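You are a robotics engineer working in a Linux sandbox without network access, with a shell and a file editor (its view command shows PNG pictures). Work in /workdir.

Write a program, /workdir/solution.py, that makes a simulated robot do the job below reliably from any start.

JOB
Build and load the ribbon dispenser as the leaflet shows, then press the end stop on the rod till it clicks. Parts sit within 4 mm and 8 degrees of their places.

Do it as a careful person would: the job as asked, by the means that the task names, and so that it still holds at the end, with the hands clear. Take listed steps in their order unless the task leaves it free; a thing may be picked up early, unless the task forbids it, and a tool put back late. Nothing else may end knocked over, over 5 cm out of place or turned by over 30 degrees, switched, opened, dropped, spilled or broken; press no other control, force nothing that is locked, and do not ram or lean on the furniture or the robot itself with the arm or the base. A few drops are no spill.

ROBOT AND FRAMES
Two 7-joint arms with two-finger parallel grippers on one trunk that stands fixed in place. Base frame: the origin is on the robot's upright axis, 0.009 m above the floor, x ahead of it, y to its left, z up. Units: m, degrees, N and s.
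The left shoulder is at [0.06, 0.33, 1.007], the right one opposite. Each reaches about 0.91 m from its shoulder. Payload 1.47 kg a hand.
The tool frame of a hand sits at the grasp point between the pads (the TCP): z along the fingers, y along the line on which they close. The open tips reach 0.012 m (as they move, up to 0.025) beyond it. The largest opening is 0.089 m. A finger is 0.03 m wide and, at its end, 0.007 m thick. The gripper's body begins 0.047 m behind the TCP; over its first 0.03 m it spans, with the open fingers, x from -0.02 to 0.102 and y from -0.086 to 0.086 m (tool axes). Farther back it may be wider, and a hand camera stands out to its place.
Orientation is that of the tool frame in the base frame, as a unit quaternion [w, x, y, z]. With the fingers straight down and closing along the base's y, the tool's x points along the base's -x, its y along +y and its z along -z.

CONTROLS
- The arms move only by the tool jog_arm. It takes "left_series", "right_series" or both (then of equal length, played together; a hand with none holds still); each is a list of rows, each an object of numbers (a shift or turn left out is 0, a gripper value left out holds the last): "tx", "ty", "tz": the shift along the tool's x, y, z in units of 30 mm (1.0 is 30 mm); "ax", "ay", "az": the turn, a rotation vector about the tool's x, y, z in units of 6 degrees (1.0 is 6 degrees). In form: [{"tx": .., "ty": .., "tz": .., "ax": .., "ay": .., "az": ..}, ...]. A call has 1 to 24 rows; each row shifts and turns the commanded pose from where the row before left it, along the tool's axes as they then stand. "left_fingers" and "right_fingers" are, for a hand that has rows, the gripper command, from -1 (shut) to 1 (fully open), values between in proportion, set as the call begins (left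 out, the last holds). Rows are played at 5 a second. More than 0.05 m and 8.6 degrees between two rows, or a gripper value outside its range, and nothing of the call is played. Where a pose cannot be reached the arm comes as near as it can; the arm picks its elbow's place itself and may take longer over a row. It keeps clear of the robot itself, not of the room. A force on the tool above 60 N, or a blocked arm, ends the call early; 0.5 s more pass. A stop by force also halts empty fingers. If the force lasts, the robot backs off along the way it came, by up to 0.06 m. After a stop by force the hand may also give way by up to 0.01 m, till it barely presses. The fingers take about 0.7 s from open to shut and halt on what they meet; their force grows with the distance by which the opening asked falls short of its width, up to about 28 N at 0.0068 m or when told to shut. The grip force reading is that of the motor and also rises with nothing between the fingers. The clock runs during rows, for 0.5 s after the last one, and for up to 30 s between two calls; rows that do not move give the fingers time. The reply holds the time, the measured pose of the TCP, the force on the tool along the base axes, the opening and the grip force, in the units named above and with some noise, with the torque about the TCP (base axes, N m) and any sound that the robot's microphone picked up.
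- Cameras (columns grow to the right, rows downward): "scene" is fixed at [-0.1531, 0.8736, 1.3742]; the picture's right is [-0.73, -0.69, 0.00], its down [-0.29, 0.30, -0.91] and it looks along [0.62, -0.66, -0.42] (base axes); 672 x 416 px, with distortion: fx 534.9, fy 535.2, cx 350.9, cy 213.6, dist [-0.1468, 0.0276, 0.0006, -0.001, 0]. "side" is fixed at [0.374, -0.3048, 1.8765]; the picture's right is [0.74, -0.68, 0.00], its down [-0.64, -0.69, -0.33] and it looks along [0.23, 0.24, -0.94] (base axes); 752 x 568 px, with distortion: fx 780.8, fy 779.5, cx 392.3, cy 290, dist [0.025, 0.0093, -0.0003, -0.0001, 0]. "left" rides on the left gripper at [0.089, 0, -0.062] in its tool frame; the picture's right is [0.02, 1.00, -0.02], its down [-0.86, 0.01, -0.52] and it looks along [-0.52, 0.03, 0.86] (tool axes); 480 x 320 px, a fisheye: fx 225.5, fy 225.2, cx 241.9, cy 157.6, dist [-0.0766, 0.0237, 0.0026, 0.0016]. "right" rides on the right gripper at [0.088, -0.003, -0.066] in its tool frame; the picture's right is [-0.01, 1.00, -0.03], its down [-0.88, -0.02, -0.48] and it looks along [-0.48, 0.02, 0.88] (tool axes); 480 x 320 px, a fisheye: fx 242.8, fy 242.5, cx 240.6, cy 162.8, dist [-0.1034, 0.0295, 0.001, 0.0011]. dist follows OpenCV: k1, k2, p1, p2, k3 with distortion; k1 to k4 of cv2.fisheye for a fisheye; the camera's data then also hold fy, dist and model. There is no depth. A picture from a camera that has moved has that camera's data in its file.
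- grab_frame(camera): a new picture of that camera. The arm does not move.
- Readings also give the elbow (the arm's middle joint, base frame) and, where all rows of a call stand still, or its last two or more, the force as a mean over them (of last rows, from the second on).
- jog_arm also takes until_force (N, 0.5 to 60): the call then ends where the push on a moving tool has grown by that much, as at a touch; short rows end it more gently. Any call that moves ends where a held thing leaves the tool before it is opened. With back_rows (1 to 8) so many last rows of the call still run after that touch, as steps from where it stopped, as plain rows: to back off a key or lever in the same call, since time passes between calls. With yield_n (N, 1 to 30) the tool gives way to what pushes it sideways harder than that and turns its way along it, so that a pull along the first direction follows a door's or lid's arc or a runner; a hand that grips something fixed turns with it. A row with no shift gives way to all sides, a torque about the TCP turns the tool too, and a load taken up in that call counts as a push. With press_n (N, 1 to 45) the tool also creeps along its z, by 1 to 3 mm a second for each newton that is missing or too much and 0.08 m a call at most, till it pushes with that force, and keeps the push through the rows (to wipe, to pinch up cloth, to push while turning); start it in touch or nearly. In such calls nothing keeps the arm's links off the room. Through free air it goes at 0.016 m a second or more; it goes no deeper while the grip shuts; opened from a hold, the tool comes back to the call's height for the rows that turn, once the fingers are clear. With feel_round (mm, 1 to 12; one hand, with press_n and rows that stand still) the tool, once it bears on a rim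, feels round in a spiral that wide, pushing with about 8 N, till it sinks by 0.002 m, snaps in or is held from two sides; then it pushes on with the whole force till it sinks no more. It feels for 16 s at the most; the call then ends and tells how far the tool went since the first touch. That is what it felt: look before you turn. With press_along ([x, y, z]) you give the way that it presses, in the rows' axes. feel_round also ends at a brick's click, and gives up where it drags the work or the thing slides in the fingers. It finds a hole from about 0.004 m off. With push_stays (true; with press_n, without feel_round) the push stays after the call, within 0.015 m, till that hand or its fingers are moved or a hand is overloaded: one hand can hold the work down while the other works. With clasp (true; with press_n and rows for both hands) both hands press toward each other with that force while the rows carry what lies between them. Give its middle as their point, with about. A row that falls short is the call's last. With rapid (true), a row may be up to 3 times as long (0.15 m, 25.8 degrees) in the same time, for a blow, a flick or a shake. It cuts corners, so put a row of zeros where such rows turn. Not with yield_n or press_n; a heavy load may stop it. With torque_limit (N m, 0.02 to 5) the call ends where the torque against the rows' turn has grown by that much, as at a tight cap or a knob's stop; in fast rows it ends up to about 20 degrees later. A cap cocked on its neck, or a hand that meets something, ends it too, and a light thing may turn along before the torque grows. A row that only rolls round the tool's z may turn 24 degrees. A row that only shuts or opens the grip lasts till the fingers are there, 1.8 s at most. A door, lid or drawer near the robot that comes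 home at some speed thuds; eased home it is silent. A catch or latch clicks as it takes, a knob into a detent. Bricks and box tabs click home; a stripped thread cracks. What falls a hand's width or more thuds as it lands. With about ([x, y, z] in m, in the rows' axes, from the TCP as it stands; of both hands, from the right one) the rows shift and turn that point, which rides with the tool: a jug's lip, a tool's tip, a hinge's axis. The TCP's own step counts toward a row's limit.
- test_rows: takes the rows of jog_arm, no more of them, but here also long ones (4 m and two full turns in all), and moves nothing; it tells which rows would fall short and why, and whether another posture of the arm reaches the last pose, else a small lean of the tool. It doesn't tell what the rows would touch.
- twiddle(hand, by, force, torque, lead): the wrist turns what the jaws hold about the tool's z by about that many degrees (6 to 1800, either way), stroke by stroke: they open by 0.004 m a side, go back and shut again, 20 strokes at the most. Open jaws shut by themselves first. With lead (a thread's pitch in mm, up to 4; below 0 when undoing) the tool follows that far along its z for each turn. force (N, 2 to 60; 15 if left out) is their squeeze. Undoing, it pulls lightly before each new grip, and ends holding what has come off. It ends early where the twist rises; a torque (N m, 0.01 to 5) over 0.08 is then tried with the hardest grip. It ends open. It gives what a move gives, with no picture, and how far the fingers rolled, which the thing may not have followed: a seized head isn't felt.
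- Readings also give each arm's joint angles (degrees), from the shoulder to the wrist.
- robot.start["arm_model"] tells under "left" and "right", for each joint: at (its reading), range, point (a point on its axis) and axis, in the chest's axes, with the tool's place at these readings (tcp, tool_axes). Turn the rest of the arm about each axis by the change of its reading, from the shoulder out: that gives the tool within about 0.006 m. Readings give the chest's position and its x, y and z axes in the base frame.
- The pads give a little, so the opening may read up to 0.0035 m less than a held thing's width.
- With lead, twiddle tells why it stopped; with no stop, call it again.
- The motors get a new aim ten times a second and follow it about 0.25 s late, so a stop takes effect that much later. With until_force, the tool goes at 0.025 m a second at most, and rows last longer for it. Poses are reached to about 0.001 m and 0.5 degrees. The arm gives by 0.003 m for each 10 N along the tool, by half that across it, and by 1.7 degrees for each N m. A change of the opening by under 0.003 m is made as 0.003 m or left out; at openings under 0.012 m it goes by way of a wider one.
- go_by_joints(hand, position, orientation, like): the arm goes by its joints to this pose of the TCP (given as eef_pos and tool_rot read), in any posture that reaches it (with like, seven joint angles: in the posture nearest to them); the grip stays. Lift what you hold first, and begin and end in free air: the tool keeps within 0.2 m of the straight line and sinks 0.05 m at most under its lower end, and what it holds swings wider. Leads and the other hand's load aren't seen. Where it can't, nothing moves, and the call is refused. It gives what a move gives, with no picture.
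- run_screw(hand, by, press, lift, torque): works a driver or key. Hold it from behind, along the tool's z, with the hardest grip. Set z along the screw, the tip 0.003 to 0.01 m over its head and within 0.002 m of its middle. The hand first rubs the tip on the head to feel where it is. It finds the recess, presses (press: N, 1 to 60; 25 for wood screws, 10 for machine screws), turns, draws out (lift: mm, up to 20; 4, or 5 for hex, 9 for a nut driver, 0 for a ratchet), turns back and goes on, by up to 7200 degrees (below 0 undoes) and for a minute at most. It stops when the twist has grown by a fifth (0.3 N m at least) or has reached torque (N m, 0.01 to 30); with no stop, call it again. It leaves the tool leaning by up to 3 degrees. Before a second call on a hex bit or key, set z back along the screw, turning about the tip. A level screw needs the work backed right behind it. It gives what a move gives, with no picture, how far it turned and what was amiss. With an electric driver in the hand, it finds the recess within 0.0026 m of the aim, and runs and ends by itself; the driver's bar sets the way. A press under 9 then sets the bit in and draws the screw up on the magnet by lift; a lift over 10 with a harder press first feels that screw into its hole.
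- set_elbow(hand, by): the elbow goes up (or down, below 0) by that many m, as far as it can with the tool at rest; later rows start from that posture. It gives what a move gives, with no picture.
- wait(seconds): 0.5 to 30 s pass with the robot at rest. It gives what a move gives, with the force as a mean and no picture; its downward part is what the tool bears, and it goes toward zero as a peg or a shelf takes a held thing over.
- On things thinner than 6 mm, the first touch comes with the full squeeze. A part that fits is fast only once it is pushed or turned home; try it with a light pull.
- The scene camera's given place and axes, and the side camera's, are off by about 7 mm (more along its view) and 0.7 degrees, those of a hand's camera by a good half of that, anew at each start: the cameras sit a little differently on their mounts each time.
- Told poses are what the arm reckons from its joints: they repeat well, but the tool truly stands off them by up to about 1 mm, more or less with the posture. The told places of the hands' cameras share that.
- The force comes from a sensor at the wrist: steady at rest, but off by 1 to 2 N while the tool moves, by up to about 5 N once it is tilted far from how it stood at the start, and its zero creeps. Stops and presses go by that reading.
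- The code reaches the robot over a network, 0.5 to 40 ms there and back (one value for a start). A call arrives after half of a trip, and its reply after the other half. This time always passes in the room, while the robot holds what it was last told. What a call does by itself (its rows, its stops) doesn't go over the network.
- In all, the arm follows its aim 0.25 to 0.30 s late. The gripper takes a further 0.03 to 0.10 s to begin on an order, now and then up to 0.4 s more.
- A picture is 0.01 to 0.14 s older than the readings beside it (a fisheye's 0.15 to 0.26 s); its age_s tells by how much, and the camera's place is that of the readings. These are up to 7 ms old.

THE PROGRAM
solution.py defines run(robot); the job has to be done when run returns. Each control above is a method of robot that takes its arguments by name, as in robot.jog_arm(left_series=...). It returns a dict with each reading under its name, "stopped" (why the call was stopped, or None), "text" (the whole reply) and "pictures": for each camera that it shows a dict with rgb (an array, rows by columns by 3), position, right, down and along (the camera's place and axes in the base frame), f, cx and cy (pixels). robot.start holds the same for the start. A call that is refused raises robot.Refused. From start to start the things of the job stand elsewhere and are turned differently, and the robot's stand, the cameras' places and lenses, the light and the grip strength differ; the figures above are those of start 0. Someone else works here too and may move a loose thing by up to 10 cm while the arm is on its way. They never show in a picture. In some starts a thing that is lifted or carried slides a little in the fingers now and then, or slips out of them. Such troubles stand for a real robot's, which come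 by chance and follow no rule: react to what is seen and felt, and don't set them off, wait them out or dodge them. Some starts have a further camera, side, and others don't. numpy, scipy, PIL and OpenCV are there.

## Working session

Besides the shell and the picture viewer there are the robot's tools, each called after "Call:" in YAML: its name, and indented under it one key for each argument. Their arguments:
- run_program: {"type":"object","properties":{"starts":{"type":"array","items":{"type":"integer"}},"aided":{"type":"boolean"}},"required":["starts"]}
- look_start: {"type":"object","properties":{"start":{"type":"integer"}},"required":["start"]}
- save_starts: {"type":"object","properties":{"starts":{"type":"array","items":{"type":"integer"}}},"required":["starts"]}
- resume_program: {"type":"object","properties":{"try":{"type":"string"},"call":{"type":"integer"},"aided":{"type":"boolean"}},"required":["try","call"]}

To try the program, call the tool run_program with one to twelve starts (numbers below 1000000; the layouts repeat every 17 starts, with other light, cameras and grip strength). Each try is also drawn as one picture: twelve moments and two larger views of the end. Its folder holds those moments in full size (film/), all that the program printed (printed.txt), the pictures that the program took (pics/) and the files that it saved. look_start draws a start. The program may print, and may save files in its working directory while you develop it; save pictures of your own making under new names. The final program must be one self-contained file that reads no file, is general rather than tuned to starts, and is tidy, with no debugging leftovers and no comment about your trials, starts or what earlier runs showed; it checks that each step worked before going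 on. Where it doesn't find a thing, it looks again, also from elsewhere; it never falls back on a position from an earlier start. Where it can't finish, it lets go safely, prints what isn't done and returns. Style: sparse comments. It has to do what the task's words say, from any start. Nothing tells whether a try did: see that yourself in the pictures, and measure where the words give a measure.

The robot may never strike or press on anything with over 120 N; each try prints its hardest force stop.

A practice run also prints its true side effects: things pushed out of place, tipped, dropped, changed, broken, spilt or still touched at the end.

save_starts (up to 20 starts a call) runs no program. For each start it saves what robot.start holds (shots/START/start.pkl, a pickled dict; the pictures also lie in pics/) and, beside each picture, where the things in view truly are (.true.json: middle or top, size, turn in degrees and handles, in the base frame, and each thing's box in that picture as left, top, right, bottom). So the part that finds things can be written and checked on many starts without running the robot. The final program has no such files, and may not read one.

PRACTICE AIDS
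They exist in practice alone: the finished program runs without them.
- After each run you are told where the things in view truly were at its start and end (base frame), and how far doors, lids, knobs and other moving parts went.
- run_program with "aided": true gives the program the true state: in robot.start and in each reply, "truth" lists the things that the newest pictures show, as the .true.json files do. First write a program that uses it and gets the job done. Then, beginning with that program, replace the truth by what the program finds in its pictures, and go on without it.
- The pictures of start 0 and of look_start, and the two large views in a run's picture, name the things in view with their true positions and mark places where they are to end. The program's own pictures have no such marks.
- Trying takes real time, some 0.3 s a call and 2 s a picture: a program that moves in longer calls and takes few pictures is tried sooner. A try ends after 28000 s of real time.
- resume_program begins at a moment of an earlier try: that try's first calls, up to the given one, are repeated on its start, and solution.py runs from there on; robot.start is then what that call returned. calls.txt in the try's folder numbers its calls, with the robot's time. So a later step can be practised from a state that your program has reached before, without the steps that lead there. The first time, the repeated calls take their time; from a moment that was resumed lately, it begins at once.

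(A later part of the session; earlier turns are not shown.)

```bash
cd /workdir && sed -n 950,1380p solution.py
```

```text
    return total / weights if weights else None


def label_contrast(base, face, shots, others):
    dark, light = (grid(along, [0], span(2, 1)) + face for along in (span(22, 1), (-31, -29, 29, 31)))
    return contrast(base, shots, (0, np.sign(face[1]), 0), dark, light, others)


def hole_contrast(stop, face, shots, others):
    dark, light = (np.c_[np.zeros(24), arc(radius)] + face for radius in (1.5, 6.3))
    return contrast(stop, shots, np.sign(face), dark, light, others)


# ---------------------------------------------------------------- arms

OPEN = 89.0
UPPER_ARM, FOREARM, WRIST = np.array([(53.0, 0, 293), (-78, 0, 342.5), (-76, 0, 247)])
LENS = shift(89, 0, -63) @ turn('y', -30) @ turn('z', 90)
HAND_BALLS = np.array([(0, 0, 0, 28), (0, 0, -45, 45), (85, 0, -78, 38), (10, 35, -95, 48), (10, -35, -95, 48),
                       (0, 0, -160, 55), (0, 0, -240, 62)], float)


def hand(yaw, tilt=0.0, roll=0.0):
    """Fingers down and the camera on the side of `yaw`, toward which the fingers tilt."""
    return turn('z', yaw) @ turn('x', roll) @ turn('y', -tilt) @ turn('x', 180)


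def turns(axis, angles):
    return Rotation.from_rotvec(np.outer(angles, np.eye(3)['xyz'.index(axis)])).as_matrix()


class Link:
    """The robot's controls and its latest readings."""

    def __init__(self, robot):
        self.robot, self.reply, self.sounds, self.page = robot, robot.start, [], None
        self.arms = self.left, self.right = Arm(self, 'left', 1), Arm(self, 'right', -1)
        self.left.other, self.right.other = self.right, self.left

    def call(self, control, **arguments):
        try:
            self.reply = getattr(self.robot, control)(**arguments)
        except self.robot.Refused as refusal:
            raise Trouble(f'{control} was refused: {refusal}') from refusal
        if self.reply.get('heard'):
            self.sounds.append(str(self.reply['heard']))
        return self.reply['stopped']

    def off_page(self, points):
        """How far points are from the leaflet."""
        if self.page is None:
            return np.full(len(points), np.inf)
        x, y, z = apply(inv(self.page), points).T
        return np.max([abs(x) - 270, y - 330, z], axis=0)

    def follow(self, paths, opening=None, **options):
        """Lead hands along lists of poses; returns why they stopped early, if they did."""
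        for start in range(0, len(next(iter(paths.values()))), 24):
            legs = {arm: [arm.aim, *path[start:start + 24]] for arm, path in paths.items()}
            for arm, leg in legs.items():
                rows = [six_of(inv(a) @ b) / (30, 30, 30, 6, 6, 6) for a, b in zip(leg, leg[1:])]
                options[arm.name + '_series'] = [dict(zip('tx ty tz ax ay az'.split(), row.tolist())) for row in rows]
                if opening is not None:
                    options[arm.name + '_fingers'] = float(np.clip(2 * opening / OPEN - 1, -1, 1))
            stopped = self.call('jog_arm', **options)
            for arm, leg in legs.items():
                arm.aim = arm.halted_at(leg[0], leg[-1]) if stopped else leg[-1]
            if stopped:
                return stopped
        return None


class Arm:
    def __init__(self, link, name, side):
        self.link, self.name, self.side = link, name, side
        self.shoulder = np.array([60.0, 330 * side, 1007])
        self.home = shift(500, 470 * side, 980) @ hand(0, 30)
        self.camera, self.aim = Camera(), self.pose
        self.other = self.held = self.hold = self.width = None

    def read(self, key):
        return np.asarray(self.link.reply[f'{self.name}_{key}'], float)

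    @property
    def pose(self):
        return frame(self.read('eef_pos') * 1000, Rotation.from_quat(np.roll(self.read('tool_rot'), -1)).as_matrix())

    @property
    def opening(self):
        return float(self.read('gripper_width')) * 1000

    def split(self, pose):
        """The hand's yaw, unwrapped about the way the arm points, and what remains of its turn."""
        axes = pose[:3, :3] * (1, -1, -1)
        ahead = heading(apply(pose, (0, 0, -150)) - self.shoulder)
        yaw = ahead + wrap(heading((axes[0, 0] + axes[1, 1], axes[1, 0] - axes[0, 1])) - ahead)
        return yaw, six_of(frame(axes=axes) @ turn('z', -yaw))

    def solve(self, pose):
        """Joint angles with the elbow up, their strain, and the places of wrist and elbow; or None."""
        q7 = np.radians(span(165, 3.0))
        palm = pose[:3, :3] @ turns('z', -q7 - np.pi)
        wrist = pose[:3, 3] - palm @ WRIST - self.shoulder
        upper, fore = norm(UPPER_ARM), norm(FOREARM)
        stretch = ((wrist ** 2).sum(1) - upper ** 2 - fore ** 2) / (2 * upper * fore)
        if stretch.min() > 0.97:
            return None
        q4 = np.arccos(np.clip(stretch, -1, 1)) + np.arctan2(*UPPER_ARM[::2]) - np.arctan2(*FOREARM[::2])
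        bent, seen = turns('y', -q4) @ UPPER_ARM + FOREARM, np.einsum('nji,nj->ni', palm, wrist)
        sine = -seen[:, 1] / bent[:, 0]
        q5 = np.arcsin(np.clip(sine, -1, 1))
        q6 = np.arctan2(np.cos(q5) * bent[:, 0], bent[:, 2]) - np.arctan2(seen[:, 0], seen[:, 2])
        top = palm @ turns('y', -q6) @ turns('z', -q5) @ turns('y', -q4)
        q1, q3 = np.arctan2(top[:, 1, 2], top[:, 0, 2]), np.arctan2(top[:, 2, 1], -top[:, 2, 0])
        joints = wrap(np.degrees(np.c_[q1, np.arccos(top[:, 2, 2].clip(-1, 1)), q3, q4, q5, q6, q7]))
        joints[:, ::2] *= -self.side
        flipped = abs(joints[:, 2]) > 100
        joints[flipped, :3] = wrap(joints[flipped, :3] * (1, -1, 1) + (180, 0, 180))
        strain = (top[:, 2, 1] ** 2 + 0.3 * q5 ** 2 + 5 * np.maximum(stretch - 0.6, 0) ** 2
                  + 3 * np.maximum(abs(q7) - 2.3, 0) ** 2)
        strain[(stretch > 0.97) | (abs(sine) > 0.97) | (joints[:, 5] < -85) | (abs(joints[:, 1]) > 90)] = np.inf
        k = np.argmin(strain)
        if np.isinf(strain[k]):
            return None
        return joints[k], strain[k], self.shoulder + wrist[k], self.shoulder + top[k] @ UPPER_ARM

    def strain(self, *poses):
        total = 0.0
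        for pose in poses:
            solution = self.solve(pose)
            if solution is None or (self.link.off_page(apply(pose, HAND_BALLS[:, :3])) < HAND_BALLS[:, 3]).any():
                return np.inf
            total += solution[1]
        return total

    def balls(self, pose):
        balls = np.c_[apply(pose, HAND_BALLS[:, :3]), HAND_BALLS[:, 3]]
        solution = self.solve(pose)
        return balls if solution is None else np.r_[balls, np.c_[np.linspace(*solution[2:], 5), np.full(5, 70)]]

    def gap(self, pose, other_pose):
        mine, theirs = self.balls(pose)[:, None], self.other.balls(other_pose)
        return (norm(mine[..., :3] - theirs[:, :3], axis=2) - mine[..., 3] - theirs[:, 3]).min()

    def path(self, start, goal, step=40.0, pivot=(0, 0, 0)):
        """Poses that take the hand's point `pivot` straight to its goal."""
        (yaw0, lean0), (yaw1, lean1) = self.split(start), self.split(goal)
        a, b = apply(start, pivot), apply(goal, pivot)
        angle = abs(yaw1 - yaw0) + norm(lean1 - lean0)
        count = 1 + int(max((norm(b - a) + np.radians(angle) * norm(pivot)) / step, angle / 8))
        return [frame(a + (b - a) * t) @ motion(lean0 + (lean1 - lean0) * t) @ turn('z', yaw0 + (yaw1 - yaw0) * t)
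                @ turn('x', 180) @ frame(np.negative(pivot)) for t in np.arange(1, count + 1) / count]

    def halted_at(self, start, goal):
        way = unit(goal[:3, 3] - start[:3, 3])
        on_line = frame(start[:3, 3] + way * (way @ (self.pose - start)[:3, 3]), goal)
        return on_line if self.is_at(on_line) else self.pose

    def is_at(self, pose, within=3.0):
        error = six_of(inv(pose) @ self.pose)
        return norm(error[:3]) < within and norm(error[3:]) < within / 2

    def move(self, goal, step=40.0, pivot=(0, 0, 0), rest=0, **options):
        return self.link.follow({self: self.path(self.aim, goal, step, pivot) + [goal] * rest}, **options)

    def settle(self, goal):
        """Move through free air and take out what the joints' friction leaves over."""
        self.move(goal, 20, rest=1)
        for _ in range(2):
            if norm((self.pose - goal)[:3, 3]) > 0.5 and self.is_at(goal):
                self.move(frame(0.8 * (goal - self.pose)[:3, 3]) @ self.aim, rest=1)

    def swing(self, goal):
        """Go by the joints into an easy posture, or in a straight line where that is refused."""
        solution, quaternion = self.solve(goal), np.roll(Rotation.from_matrix(goal[:3, :3]).as_quat(), 1)
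        posture = {'like': solution[0].tolist()} if solution else {}
        try:
            self.link.call('go_by_joints', hand=self.name, position=(goal[:3, 3] / 1000).tolist(),
                           orientation=quaternion.tolist(), **posture)
        except Trouble:
            self.move(goal)
        self.aim = goal if self.is_at(goal) else self.pose

    def raised(self, pose, height):
        """The pose at that height or above, drawn in toward the shoulder as far as the reach demands."""
        pose = shift(z=max(0.0, height - pose[2, 3])) @ pose
        inward = unit((self.shoulder - pose[:3, 3]) * (1, 1, 0))
        return next((frame(inward * k) @ pose for k in range(0, 100, 15) if self.solve(frame(inward * k) @ pose)), pose)

    def fingers(self, opening, rest=3):
        self.link.follow({self: [self.aim] * rest}, opening)
        return self.opening

    def snap(self):
        self.link.call('wait', seconds=0.6)
        picture = self.link.robot.grab_frame(camera=self.name)['pictures'][self.name]
        return Shot(picture, self.camera, [Body(gripper_shape(round(arm.opening)), arm.pose) for arm in self.link.arms])

    def viewpoint(self, target, bearing, slant, distance, floor, other_poses=()):
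        """A pose from which the camera looks toward `bearing`, `slant` off the vertical, at the target."""
        choices = []
        for swerve, lean, back in itertools.product(span(60, 15), span(30, 10), (0, 30, 60, 100)):
            way = hand(bearing + swerve, slant + lean)[:3, 2]
            right, down, along = (way @ STANCES[:, :3, :3] @ LENS[:3, :3]).T
            origins = target - way * (distance + back) - STANCES[:, :3, :3] @ LENS[:3, 3]
            cost = ((swerve / 30) ** 2 + (lean / 14) ** 2 + back / 40 + (right / 0.5) ** 2 + ((down + 0.1) / 0.25) ** 2
                    + (wrap(STANCE_ANGLES[:, 0] - heading(target - self.shoulder)) / 110) ** 2
                    + (STANCE_ANGLES[:, 2] / 45) ** 2)
            fit = np.flatnonzero((along > 0.8) & (abs(down + 0.12) < 0.3) & (origins[:, 2] > floor))
            choices += [(cost[k], origins[k], k) for k in fit[np.argsort(cost[fit])[:40]]]
        best, least = None, np.inf
        for cost, origin, k in sorted(choices, key=lambda choice: choice[0]):
            if cost + 0.2 > least:
                break
            pose = frame(origin, STANCES[k])
            cost += self.strain(pose)
            if cost < least and self.solve(pose)[2][2] > floor and all(self.gap(pose, other) > 25 for other in other_poses):
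                best, least = pose, cost
        return best


STANCE_ANGLES = grid(span(135, 15), np.arange(0, 81, 10), span(30, 15))
STANCES = np.array([hand(*angles) for angles in STANCE_ANGLES])


# ---------------------------------------------------------------- choosing grips and places

Grip = collections.namedtuple('Grip', 'cost pose width opening')
Plan = collections.namedtuple('Plan', 'cost arm grip pick goal')
NO_PLAN = Plan(np.inf, None, None, None, None)
LIFT = 70.0
LIMIT = 24.0
SPINS = [turn('x', angle) for angle in range(0, 360, 10)]
HOUSING = grid(np.arange(62, 103, 10), span(24, 12), (-48, -65))


def grip_at(cost, tip, attitude, width, margin):
    """A grip in the part's axes, given by the place of the fingers' ends."""
    return Grip(cost, frame(tip, attitude) @ shift(z=-tip_reach(width)), width, min(width + margin, OPEN))


def fitting_grips(part):
    """Grips with which a part can be brought to its place."""
    size, grips = part.scale, []
    for way, tilt in itertools.product((1, -1), range(0, 51, 10)):
        lean = np.radians(tilt)
        if part.shape is BASE:
            grips += [grip_at((x / 35) ** 2 + (tilt / 50) ** 2, (x, 0, 10 + tilt / 8), hand(90 - 90 * way, tilt), 71 * size, 30)
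                      for x in span(40, 20) if tilt < 50]
        elif part.shape is DIVIDER:
            grips.append(grip_at((tilt / 50 - 0.5) ** 2, (0, way * tilt / 8, -3), hand(90 * way, tilt), 5.8, 7))
        elif part.shape is REEL:
            corner = tilt / 3 - 15, REEL_RADIUS * size - 15 - tilt / 20
            tip = 0, way * (corner[0] + 15 * np.cos(lean)), corner[1] + 15 * np.sin(lean)
            grips.append(grip_at((tilt / 60) ** 2, tip, hand(90 * way, tilt), 17.5 * size, 13))
        elif tilt < (40 if (way < 0) == (part.shape is ROD) else 10):
            along = KNOB_START * size + 16.5 if part.shape is ROD else -6
            grips.append(grip_at((tilt / 40) ** 2, (along, 0, -6 if part.shape is ROD else -4),
                                 hand(90 - 90 * way, tilt), 21 * size, 12))
    return grips


# Ways to pinch a part: the hand's axes, the width, where the pads can bear and how much of that they need.
PINCHES = {
    DIVIDER: [(hand(90), 5.8, spots(0, (-26, 26), (-25, 12)), 0.16), (hand(0), 58.6, spots((-3, 3), 0, (-26, 4)), 0.3),
              (hand(0, 0, 90), 41.5, spots((-3, 3), (-18, 18), -6.4), 0.3)],
    REEL: [(hand(90), 17.5, spots(0, (-15, 15), (11, 24)), 0.8), (hand(0), 51.6, spots((-8, 8), 0, (-6, 6)), 0.7)],
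    STOP: [(hand(90), 22, spots(0, (-6, 6), (-5, 5)), 0.9), (hand(0), 21, spots((-9, 9), 0, (-4, 4)), 0.7)],
    ROD: [(hand(0), 21, spots((97, 115), 0, (-4, 4)), 0.7), (hand(0), 7.2, spots((10, 35), 0, (-2, 2)), 1.2)]}


def moving_grips(part):
    """Grips with which a part can be put down somewhere else."""
    grips = []
    for (axes, width, bearing, need), angle, flip in itertools.product(PINCHES[part.shape], range(0, 360, 10), (0, 180)):
        attitude = axes @ turn('y', angle) @ turn('z', flip)
        if part.shape is not DIVIDER and attitude[2, 2] > (0.4 if abs(axes[0, 0]) > 0.5 else -0.8):
            continue
        x, y, z = apply(inv(attitude), bearing * part.scale).T
        for aside, depth in grid(span(10, 10), z.min() + np.arange(3, 19, 1.5)):
            share = ((abs(x - x.mean() - aside) < 15) & (z < depth)).mean()
            if share > need / 2:
                tip = apply(attitude, (x.mean() + aside, y[0], depth))
                grips.append(grip_at((need / share) ** 2 / 2, tip, attitude, width * part.scale, 8 + width / 10))
    return grips


def is_handy(pose, roll):
    return pose[2, 2] < -0.25 and pose[2, 0] > -0.68 and abs(pose[2, 1]) < np.sin(np.radians(roll))


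def way_out(pose):
    """The steepest way up that runs along the pads."""
    return unit(UP - pose[:3, 1] * pose[2, 1])


def cheapest(options, price, limit):
    """The least of cost + price(item) below the limit over (cost, item) pairs, pricing as few as possible."""
    best = None
    for cost, item in sorted(options, key=lambda option: option[0]):
        if cost >= limit:
            break
        cost += price(item)
        if cost < limit:
            limit, best = cost, item
    return limit, best


class Planner:
    def __init__(self, link, scene):
        self.link, self.scene, self.misses = link, scene, []

    def price(self, arm, pose, part, *openings):
        """How strained the arm and how cramped the hand is at a pose."""
        points = apply(pose, np.vstack([HOUSING, *(gripper_shape(round(opening)).edges[:, :3] for opening in openings)]))
        points = points[points[:, 2] < points[:, 2].min() + 70]
        gaps = self.scene.gaps(np.vstack([points + way_out(pose) * rise for rise in (0, 12, 28)]), part)
        return (np.maximum(3 - gaps, 0) ** 2 / 8 - 4 * np.minimum(gaps, 0)).sum() + arm.strain(pose, shift(z=LIFT) @ pose) / 2

    def best_pick(self, arm, part, grip, limit):
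        """The jaws straighten a reel that they meet a little askew, which can gain reach or room."""
        options = []
        askew = grid(span(8, 8), span(12, 4)) if part.shape is REEL and grip.width < 19 and grip.cost < 0.7 else [(0, 0)]
        for spin in SPINS[::3 if part.has_fallen else 1] if part.shape in (REEL, ROD, STOP) else SPINS[:1]:
            pose = part.pose @ spin @ grip.pose
            if is_handy(pose, 50):
                tip = apply(pose, (0, 0, 18))
                missed = sum(2 * np.exp(-(norm(six_of(inv(miss) @ pose)) / 20) ** 2) for miss in self.misses)
                options += [((yaw / 8) ** 2 + (roll / 7) ** 2 + 4 * pose[2, 1] ** 2 + 1 + pose[2, 2] + missed,
                             frame(tip, turn('z', yaw) @ pose @ turn('x', roll)) @ shift(z=-18)) for yaw, roll in askew]
        return cheapest(options, lambda pose: self.price(arm, pose, part, grip.opening, grip.width), limit)

    def best_goal(self, arm, part, grip, pick, goals, limit):
        def price(goal):
            pose = goal @ grip.pose
            haul = ((arm.split(pose)[0] - arm.split(pick)[0]) / 300) ** 2 + norm(pick[:3, 3] - arm.home[:3, 3]) / 1000
            if abs(goal[2, 3] - self.scene.seat(0)[2, 3]) > 0.01:
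                return haul + self.price(arm, pose, part, grip.opening, grip.width)
            return haul + arm.strain(pose, shift(z=LIFT) @ goal @ shift(230 * (part.shape is ROD)) @ grip.pose) / 2

        options = [(cost + 4 * pose[2, 1] ** 2, goal) for cost, goal in goals if is_handy(pose := goal @ grip.pose, 25)]
        return cheapest(options, price, limit)

    def plan(self, part, goals, grips, arms=None, limit=LIMIT):
        best, least = NO_PLAN, min((cost for cost, _ in goals), default=np.inf)
        for grip, arm in itertools.product(sorted(grips, key=lambda grip: grip.cost), arms or self.link.arms):
            budget = min(limit, best.cost) - grip.cost
            if budget < least + 0.2:
                break
            cheapest_goal = min((cost for cost, goal in goals if is_handy(goal @ grip.pose, 25)), default=np.inf)
            cost, pick = self.best_pick(arm, part, grip, budget - cheapest_goal - 0.2)
            if pick is not None:
                more, goal = self.best_goal(arm, part, grip, pick, goals, budget - cost)
                if goal is not None:
                    best = Plan(grip.cost + cost + more, arm, grip, pick, goal)
        return best

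    def fitting(self, part, seat, arms):
        """A plan that takes the part straight to its seat."""
        likenesses = [turn('x', spin) for spin in span(20, 10)] if part.shape in (ROD, STOP) else [np.eye(4), turn('z', 180)]
        return self.plan(part, [(0, seat @ likeness) for likeness in likenesses], fitting_grips(part), arms)

    def work_strain(self, base_pose):
        """How awkward the assembly is with the base at this pose; the far bays can be left to the other arm."""
        def strain(arm, along, attitudes):
            return min(arm.strain(shift(z=60) @ self.scene.seat(along, base_pose) @ attitude) for attitude in attitudes)

        (left, right), across = self.link.arms, [hand(90, tilt) for tilt in (15, 40)]
        total = sum(strain(arm, -140 * arm.side, across) + min(strain(arm, 70 * arm.side, across), 2) for arm in (left, right))
        return total + sum(strain(arm, along, [turn('x', -20) @ hand(90 - 90 * arm.side, tilt) for tilt in (0, 30)])
                           for arm, along in ((left, -120), (right, 120), (right, 335)))

    def base_places(self):
        """Free places for the base, label to the front, that both arms work at with ease."""
        scene, places = self.scene, []
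        rim = grid(span(100, 20), (-36, 0, 36), [3]) * scene.scale
        for x, y, yaw in grid(np.arange(480, 740, 20), scene.base.centre[1] + span(200, 20), span(45, 15)):
            pose = shift(x, y, scene.table) @ turn('z', yaw - 90)
            points = apply(pose, rim)
            room = scene.room(points).min()
            if room > 15 and (gap := scene.clearance(points, scene.base)) > 8:
                cost = 20 / room + 8 / min(gap, 40) + norm((pose - scene.base.pose)[:3, 3]) / 500 + (yaw / 90) ** 2
                places.append((cost + self.work_strain(pose), pose))
        return sorted((place for place in places if np.isfinite(place[0])), key=lambda place: place[0])

    def free_spots(self, part):
        """A few spots on the table that lie off the rod's line: for both arms, then for each."""
        scene, found = self.scene, []
        points = grid(np.arange(450, 760, 10), span(450, 10), [scene.table + 3])
        gap = np.min([body.distance(points) for body in scene.bodies if body is not part], 0)
        off_line = abs(scene.base.inner(points)[:, 1])
        room = np.min([scene.room(points), gap, scene.base.distance(points) - 20, off_line + 10], 0)
        reaches = [norm((points - arm.shoulder)[:, :2], axis=1) for arm in self.link.arms]
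        for reach in (np.maximum(np.maximum(*reaches), 650), *reaches):
            ranked = points[np.argsort(reach + np.maximum(55 - room, 0) ** 2 / 6 - room / 10)] - UP * 3
            fresh = (spot for spot in ranked[:400:8] if all(norm(spot - other) > 60 for other in found))
            for spot in fresh:
                if self.stages(part, spot):
                    found.append(spot)
                    yield spot
                    break

    def stages(self, part, spot):
        """Poses in which the part rests on the bare table at a spot."""
        scene, stages, attitudes = self.scene, [], [np.eye(4)]
        if part.shape is DIVIDER:
            attitudes += [turn(axis, angle) for axis in 'xy' for angle in (-90, 90)] + [turn('x', 180)]
        elif part.has_fallen:
            attitudes.append(turn('y', -90 * np.sign(part.axis[2])))
        for attitude, yaw in itertools.product(attitudes, range(0, 360, 30)):
            pose = frame(spot - UP * apply(attitude, part.shape.corners * part.scale)[:, 2].min(), turn('z', yaw) @ attitude)
            skin = part.at(pose).outer(part.shape.skin)
            if min(scene.clearance(skin, part), scene.room(skin).min()) > 8:
                stages.append(pose)
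        return stages

    def relay(self, part, seat, arms, limit=LIMIT):
        """A plan that puts the part on the table, from where it is easy to take to its seat."""
        def onward(pose):
            if pose[2, 2] < 0.5:
                return 10 + 2 * pose[0, 2] if abs(pose[2, 0]) > 0.5 else 5 - 3 * pose[2, 2]
            before, part.pose = part.pose, pose
            cost, part.pose = self.fitting(part, seat, arms).cost, before
            return cost

        best, grips = NO_PLAN, moving_grips(part)
        for spot in self.free_spots(part):
            goals = [(onward(pose), pose) for pose in self.stages(part, spot)]
            best = min(best, self.plan(part, goals, grips, limit=min(limit, best.cost)), key=lambda plan: plan.cost)
            if best.cost < 4:
                break
```

```bash
cd /workdir && sed -n 1380,1690p solution.py
```

```text
                break
        return best

    def next_move(self, part, seat, arms):
        direct = self.fitting(part, seat, arms)
        relay = self.relay(part, seat, arms, min(LIMIT, direct.cost - 1.5)) if direct.cost > 4 else NO_PLAN
        return direct if relay is NO_PLAN else relay


# ---------------------------------------------------------------- looking and handling

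TRACK = {BASE: (5, 5, 0.5, 0, 0, 3), DIVIDER: (2, 2, 0.5, 0.5, 0.5, 3), REEL: (4, 3, 0.7, 0, 1, 6),
         ROD: (4, 2, 0.7, 0, 0.3, 1), STOP: (4, 6, 0.7, 0, 1, 10)}
SLIP = {DIVIDER: (0, 5, 5, 10, 0, 0), REEL: (0, 5, 5, 0, 0, 0), ROD: (3, 2, 5, 0, 3, 1), STOP: (4, 0, 3, 0, 5, 1)}
SLIDE = 16.0


class Hands:
    """Moves the arms about the scene, keeps the scene up to date, and takes and sets down parts."""

    def __init__(self, link):
        self.link, self.scene, self.planner = link, None, None

    def travel(self, arm, goal, opening=OPEN):
        """Take an empty hand to a pose, over the top of everything."""
        table = self.scene.table
        near = norm((goal - arm.aim)[:3, 3]) < 130 and norm(six_of(inv(goal) @ arm.aim)[3:]) < 20
        start, end = (arm.raised(pose, table + (100 if near else 160)) for pose in (arm.aim, goal))
        self.make_room(arm, [*arm.path(start, end, 100), goal])
        if start[2, 3] > arm.aim[2, 3]:
            arm.move(shift(z=min(LIFT, (start - arm.aim)[2, 3])) @ arm.aim)
        if near:
            arm.move(end, opening=opening)
        else:
            if not arm.is_at(start):
                arm.move(start)
            arm.swing(end)
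        arm.move(goal, opening=opening)
        self.confirm(arm, goal)

    def confirm(self, arm, goal):
        for _ in range(2):
            if not arm.is_at(goal):
                arm.aim = arm.pose
                arm.move(goal, 25)
        if not arm.is_at(goal):
            arm.aim = arm.pose
            raise Trouble(f'the {arm.name} hand did not get to its pose')

    def go_home(self, arm):
        if not arm.is_at(arm.home):
            if self.scene:
                arm.move(arm.raised(arm.aim, self.scene.table + 160))
            arm.swing(arm.home)

    def make_room(self, arm, poses, gap=15):
        if arm.other.held is None and min(arm.gap(pose, arm.other.aim) for pose in poses) < gap:
            self.go_home(arm.other)

    def look(self, arm, target, bearing, slant, distance, later=()):
        """A list with a picture of the target, empty if no such view can be had."""
        pose = arm.viewpoint(target, bearing, slant, distance, self.scene.table + 100,
                             [arm.other.aim, *later] if arm.other.held else later)
        if pose is None:
            return []
        if not arm.is_at(pose):
            with contextlib.suppress(Trouble):
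                self.travel(arm, pose)
        return [arm.snap()]

    def nearest_arm(self, point):
        return min((arm for arm in self.link.arms if arm.held is None), key=lambda arm: norm(point - arm.shoulder))

    def look_round(self, point, distance, arm=None):
        arm = arm or self.nearest_arm(point)
        ahead = heading(point - arm.shoulder)
        views = (-65, 28), (0, 15), (65, 28)
        return sum((self.look(arm, point, ahead + bearing, slant, distance) for bearing, slant in views), [])

    def look_over(self):
        """Pictures of the whole table, taken from high above it."""
        shots, arms = [], [arm for arm in self.link.arms if arm.held is None]
        for arm in sorted(arms, key=lambda arm: -arm.side * arm.aim[1, 3]):
            self.go_home(arm)
        for arm in arms:
            for x, y, bearing, slant, distance in ((680, 0, -50, 25, 370), (660, 150, 40, 15, 350), (730, 230, 0, 40, 430),
                                                   (660, 330, -60, 15, 350), (660, 480, 40, 15, 350)):
                target = np.array([x, y * arm.side, 720])
                pose = arm.viewpoint(target, bearing * arm.side, slant, distance, 930, [arm.other.aim])
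                if pose is not None:
                    arm.swing(pose)
                    shots.append(arm.snap())
            self.go_home(arm)
        return shots

    def track(self, body, shots, enough=GOOD):
        """Update a body that is about where it was; False if it is not there."""
        others = self.scene.hiding(body.shape)
        match = self.scene.match(body, (1, 2, 2, 3, 1, 1) if body.has_fallen else TRACK[body.shape], shots, others)
        if body.shape is BASE and match.rating < 1.2 * SURE:
            others = [other for other in others if other is not body]
            guesses = [body.at(body.pose @ shift(x, y) @ turn('z', yaw)) for x, y, yaw in grid(span(27, 9), span(9, 9), span(5, 5))]
            match = best_of([match] + [self.scene.match(guess, TRACK[BASE], shots, others) for guess in guesses])
        enough = SURE if norm(match.centre - body.centre) > 7 else enough
        if match.rating > enough:
            self.scene.update(body, match.pose)
        return match.rating > enough

    def find_again(self, body):
        """Look for a thing around its last place, then all over the table."""
        scene, body.lost, body.way_known = self.scene, True, False
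        last = np.r_[body.centre[:2], scene.table + 20]
        places = [last, None, last]
        for _ in range(6):
            if not places:
                break
            around = places.pop(0)
            shots = self.look_over() if around is None else self.look_round(around, 250 if places else 210)
            match = self.review(body, shots, around)
            close = around is not None and norm((match.centre - around)[:2]) < 70
            if close and match.rating > (SURE if places else GOOD):
                scene.update(body, match.pose @ turn('z', 180 * (body is scene.base and match.axis @ body.axis < 0)))
                body.lost = False
                return
            if match.rating > 0.8 * GOOD:
                spot = np.r_[match.centre[:2], last[2]]
                places = places[:-1] + [spot] if close else [spot, *places]
        raise Trouble(f'the {body.name} was not found')

    def review(self, body, shots, around):
        """The best match for a lost thing; its neighbours are brought up to date on the way."""
        scene, layers = self.scene, Layers(shots, around)
        lost = [other for other in scene.bodies if other.lost or other in scene.with_load(body)]
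        near = [other for other in (scene.base, *scene.parts) if around is not None and norm(other.centre - around) < 120
                and other not in (*lost, *scene.fitted, *(arm.held for arm in self.link.arms))]
        shifted = [other for other in near if not self.track(other, shots) and other is not scene.base]
        for other in list(shifted):
            match = scene.search(other.name, layers, lost + shifted)
            if match.rating > SURE:
                other.pose, other.way_known = match.pose, False
                shifted.remove(other)
        match = scene.search(body.name, layers, lost + shifted)
        return match

    def take(self, part, make_plan):
        """Look at the part from just above, grip it and lift it; returns the plan followed."""
        for _ in range(4):
            plan, planned = make_plan(), part.pose
            if plan is NO_PLAN:
                self.find_again(part)
                raise Trouble(f'no way was found to take the {part.name}')
            arm, grip = plan.arm, plan.grip
            self.make_room(arm, [plan.pick], 40)
            self.travel(arm, arm.raised(plan.pick, part.centre[2] + (140 if part.shape in (BASE, ROD) else 90)))
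            if not self.track(part, [arm.snap()]):
                self.find_again(part)
            if norm((part.pose - planned)[:3, 3]) < 4 and part.axis @ planned[:3, 0] > 0.98:
                break
        else:
            raise Trouble(f'the {part.name} was not seen clearly')
        pick = self.follow_part(part, planned) @ plan.pick
        up, top = way_out(pick), part.outer(part.shape.corners)[:, 2].max()
        rise = min(LIFT, top + 12 - apply(pick, [(-15, 0, 25), (15, 0, 25)])[:, 2].min())
        arm.move(shift(z=LIFT - rise) @ frame(up * rise) @ pick, opening=grip.opening, rest=3)
        arm.settle(frame(up * rise) @ pick)
        if not arm.move(frame(-up * rise) @ arm.aim, 5, until_force=4) and part.has_fallen and part.shape is DIVIDER:
            arm.move(frame(-up * 5 * (grip.width > 30)) @ arm.aim, 1.5, until_force=3)
        self.planner.misses.append(pick)
        if not arm.is_at(pick, 6):
            arm.move(frame(up * rise) @ pick, 10)
            part.lost = True
            raise Trouble(f'the fingers met something beside the {part.name}')
        if self.link.reply['stopped']:
            arm.move(arm.aim @ shift(z=tip_reach(grip.opening) - tip_reach(grip.width) - 0.3))
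        arm.fingers(0, rest=4)
        hold, found = inv(grip.pose), inv(arm.pose) @ part.pose
        hold[(0, 2), 3] = found[(0, 2), 3]
        arm.held, arm.hold, arm.width = part, hold, grip.width
        self.check_grip(arm)
        if not self.scene.is_threaded(part):
            self.check_grip(arm, arm.move(frame(up * 25) @ arm.aim, 8, rest=3))
        self.planner.misses.pop()
        return plan

    @staticmethod
    def follow_part(part, planned):
        """The motion from where a part was thought to be to where it is, leaving out a round part's spin."""
        if part.shape in (BASE, DIVIDER):
            return part.pose @ inv(planned)
        return motion(np.r_[part.centre, np.degrees(np.cross(planned[:3, 0], part.axis))]) @ frame(-planned[:3, 3])

    def check_grip(self, arm, stopped=None):
        self.scene.update(arm.held, arm.pose @ arm.hold)
        if abs(arm.opening - arm.width) > 3:
            raise Trouble(f'the {arm.held.name} is not in the fingers')
        if stopped:
            raise Trouble(f'the hand was stopped: {stopped}')

    def carry(self, arm, goal, above):
        """Bring the held part over its goal, just high enough to clear things should it slide."""
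        part, scene, pivot = arm.held, self.scene, arm.hold[:3, 3]
        end, skin = goal @ inv(arm.hold), apply(arm.hold, part.shape.skin * part.scale)
        outline = np.vstack([skin, skin - SLIDE * arm.aim[2, :3], HOUSING, gripper_shape(round(arm.width)).skin])
        routes = []
        for height, first in itertools.product((38, 52, 70, 83, 93, 110), (0, 0.5, 1)):
            a, b = (shift(z=max(least, scene.table + height - apply(pose, skin)[:, 2].min())) @ pose
                    for pose, least in ((arm.aim, 0), (end, above)))
            across = apply(b, pivot) - apply(a, pivot)
            stations = a, frame(across * first) @ a, frame(across * (first - 1)) @ b, b
            way = [pose for leg in zip(stations, stations[1:]) for pose in arm.path(*leg, 22, pivot)]
            points = np.vstack([apply(pose, outline) for pose in way])
            gap = min(scene.clearance(points, part), self.link.off_page(points).min() - 3)
            routes.append((max(9 - gap, 0) + 10 * sum(arm.solve(pose) is None for pose in way[::2]), a, b, way))
            if routes[-1][0] == 0:
                break
        fault, a, b, way = min(routes, key=lambda route: route[0])
        self.make_room(arm, [*way[::2], end])
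        self.check_grip(arm, self.link.follow({arm: arm.path(arm.aim, a, 20) + way}))
        self.confirm(arm, b)
        self.check_grip(arm)

    def guide(self, arm, pose, step=10.0, **options):
        """Move the held part to a pose; True if a force stopped it."""
        stopped = arm.move(pose @ inv(arm.hold), step, arm.hold[:3, 3], **options)
        self.check_grip(arm)
        return bool(stopped)

    def release(self, arm, margin=8.0):
        if arm.held:
            self.scene.update(arm.held, arm.pose @ arm.hold)
        arm.held = None
        arm.fingers(arm.opening + margin)
        arm.move(frame(way_out(arm.aim) * 45) @ arm.aim, 12)

    def set_down(self, arm, goal):
        part = arm.held
        self.carry(arm, goal, 20)
        self.guide(arm, shift(z=20) @ goal)
        self.guide(arm, shift(z=-4) @ goal, 2, until_force=3)
        self.release(arm, 12)
        self.scene.update(part, goal)
        self.check(arm, part)

    def check(self, arm, part):
        """Look at a part that was just let go."""
        base = self.scene.base
        self.travel(arm, arm.raised(arm.aim, self.scene.table + 140))
        shots = [arm.snap()]
        for body in (base, part) if part in self.scene.fitted else [part]:
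            if not self.track(body, shots):
                self.find_again(body)

    def watch(self, arm, target, views, later=()):
        """Measure the base, and the part in the fingers, with both cameras; False if the base had moved away."""
        scene, part, base = self.scene, arm.held, self.scene.base
        shots = []
        for bearing, slant, distance in views:
            shots += self.look(arm.other, target, heading(base.axis) + 90 - bearing * arm.other.side, slant, distance,
                               [pose @ inv(arm.hold) for pose in later])
        shots.append(arm.snap())
        self.check_grip(arm)
        match = fit(part, SLIP[part.shape], shots, scene.bodies)
        if match.rating < SURE or part.shape is ROD:
            turned = [arm.pose @ shift(x, 0, 18 + z) @ turn('y', angle) @ shift(z=-18) @ arm.hold
                      for x, z, angle in grid(span(7, 7), (0, 7, 14), span(12, 3) if part.shape is ROD else span(30, 15))]
            others = [body for body in scene.bodies if body is not part]
            slipped = best_of([fit(part.at(pose), SLIP[part.shape], shots, others) for pose in turned])
            match = slipped if slipped.rating > match.rating + 0.04 else match
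        expected, part.pose = part.pose, match.pose
        if in_place := self.track(base, shots):
            play = {shot.play: np.repeat((0.5, 0.05) if shot.camera is arm.camera else (1.5, 0.15), 3) for shot in shots}
            moved = base.at(base.pose)
            adjust({moved: TRACK[BASE], part: SLIP[part.shape], **play}, shots, scene.bodies[1:])
            scene.update(base, moved.pose)
        part.pose = self.follow_part(part, expected) @ expected
        arm.hold = inv(arm.pose) @ part.pose
        if not in_place:
            self.find_again(base)
        return in_place

    def is_free(self, arm):
        """Whether the part in the fingers can be carried off."""
        scene, part = self.scene, arm.held
        if abs(arm.opening - arm.width) > 3:
            return scene.gaps(part.outer(part.shape.skin), part).min() > 4
        return part not in scene.fitted and not scene.is_threaded(part)

    def let_go(self):
        """Put down what the hands hold, on the bare table if possible, and raise them."""
        self.link.call('wait', seconds=1.0)
        for arm in self.link.arms:
            arm.aim = arm.aim if arm.is_at(arm.aim) else arm.pose
        for arm in sorted(self.link.arms, key=lambda arm: arm.held is not None):
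            part, planner = arm.held, self.planner
            if part and arm.opening > 3 and self.is_free(arm):
                arm.width = arm.opening
                grip = Grip(0, inv(arm.hold), arm.width, min(arm.width + 12, OPEN))
                goals = [(3 - 3 * pose[2, 2], pose) for spot in planner.free_spots(part) for pose in planner.stages(part, spot)]
                _, goal = planner.best_goal(arm, part, grip, arm.aim, goals, LIMIT)
                if goal is not None:
                    with contextlib.suppress(Trouble):
                        self.set_down(arm, goal)
            if arm.held:
                part.lost = True
                if arm.opening > 3:
                    arm.move(shift(z=-120) @ arm.aim, 5, until_force=3)
            if arm.held or self.scene and arm.aim[2, 3] < self.scene.table + 90:
                self.release(arm)


# ---------------------------------------------------------------- the job
```

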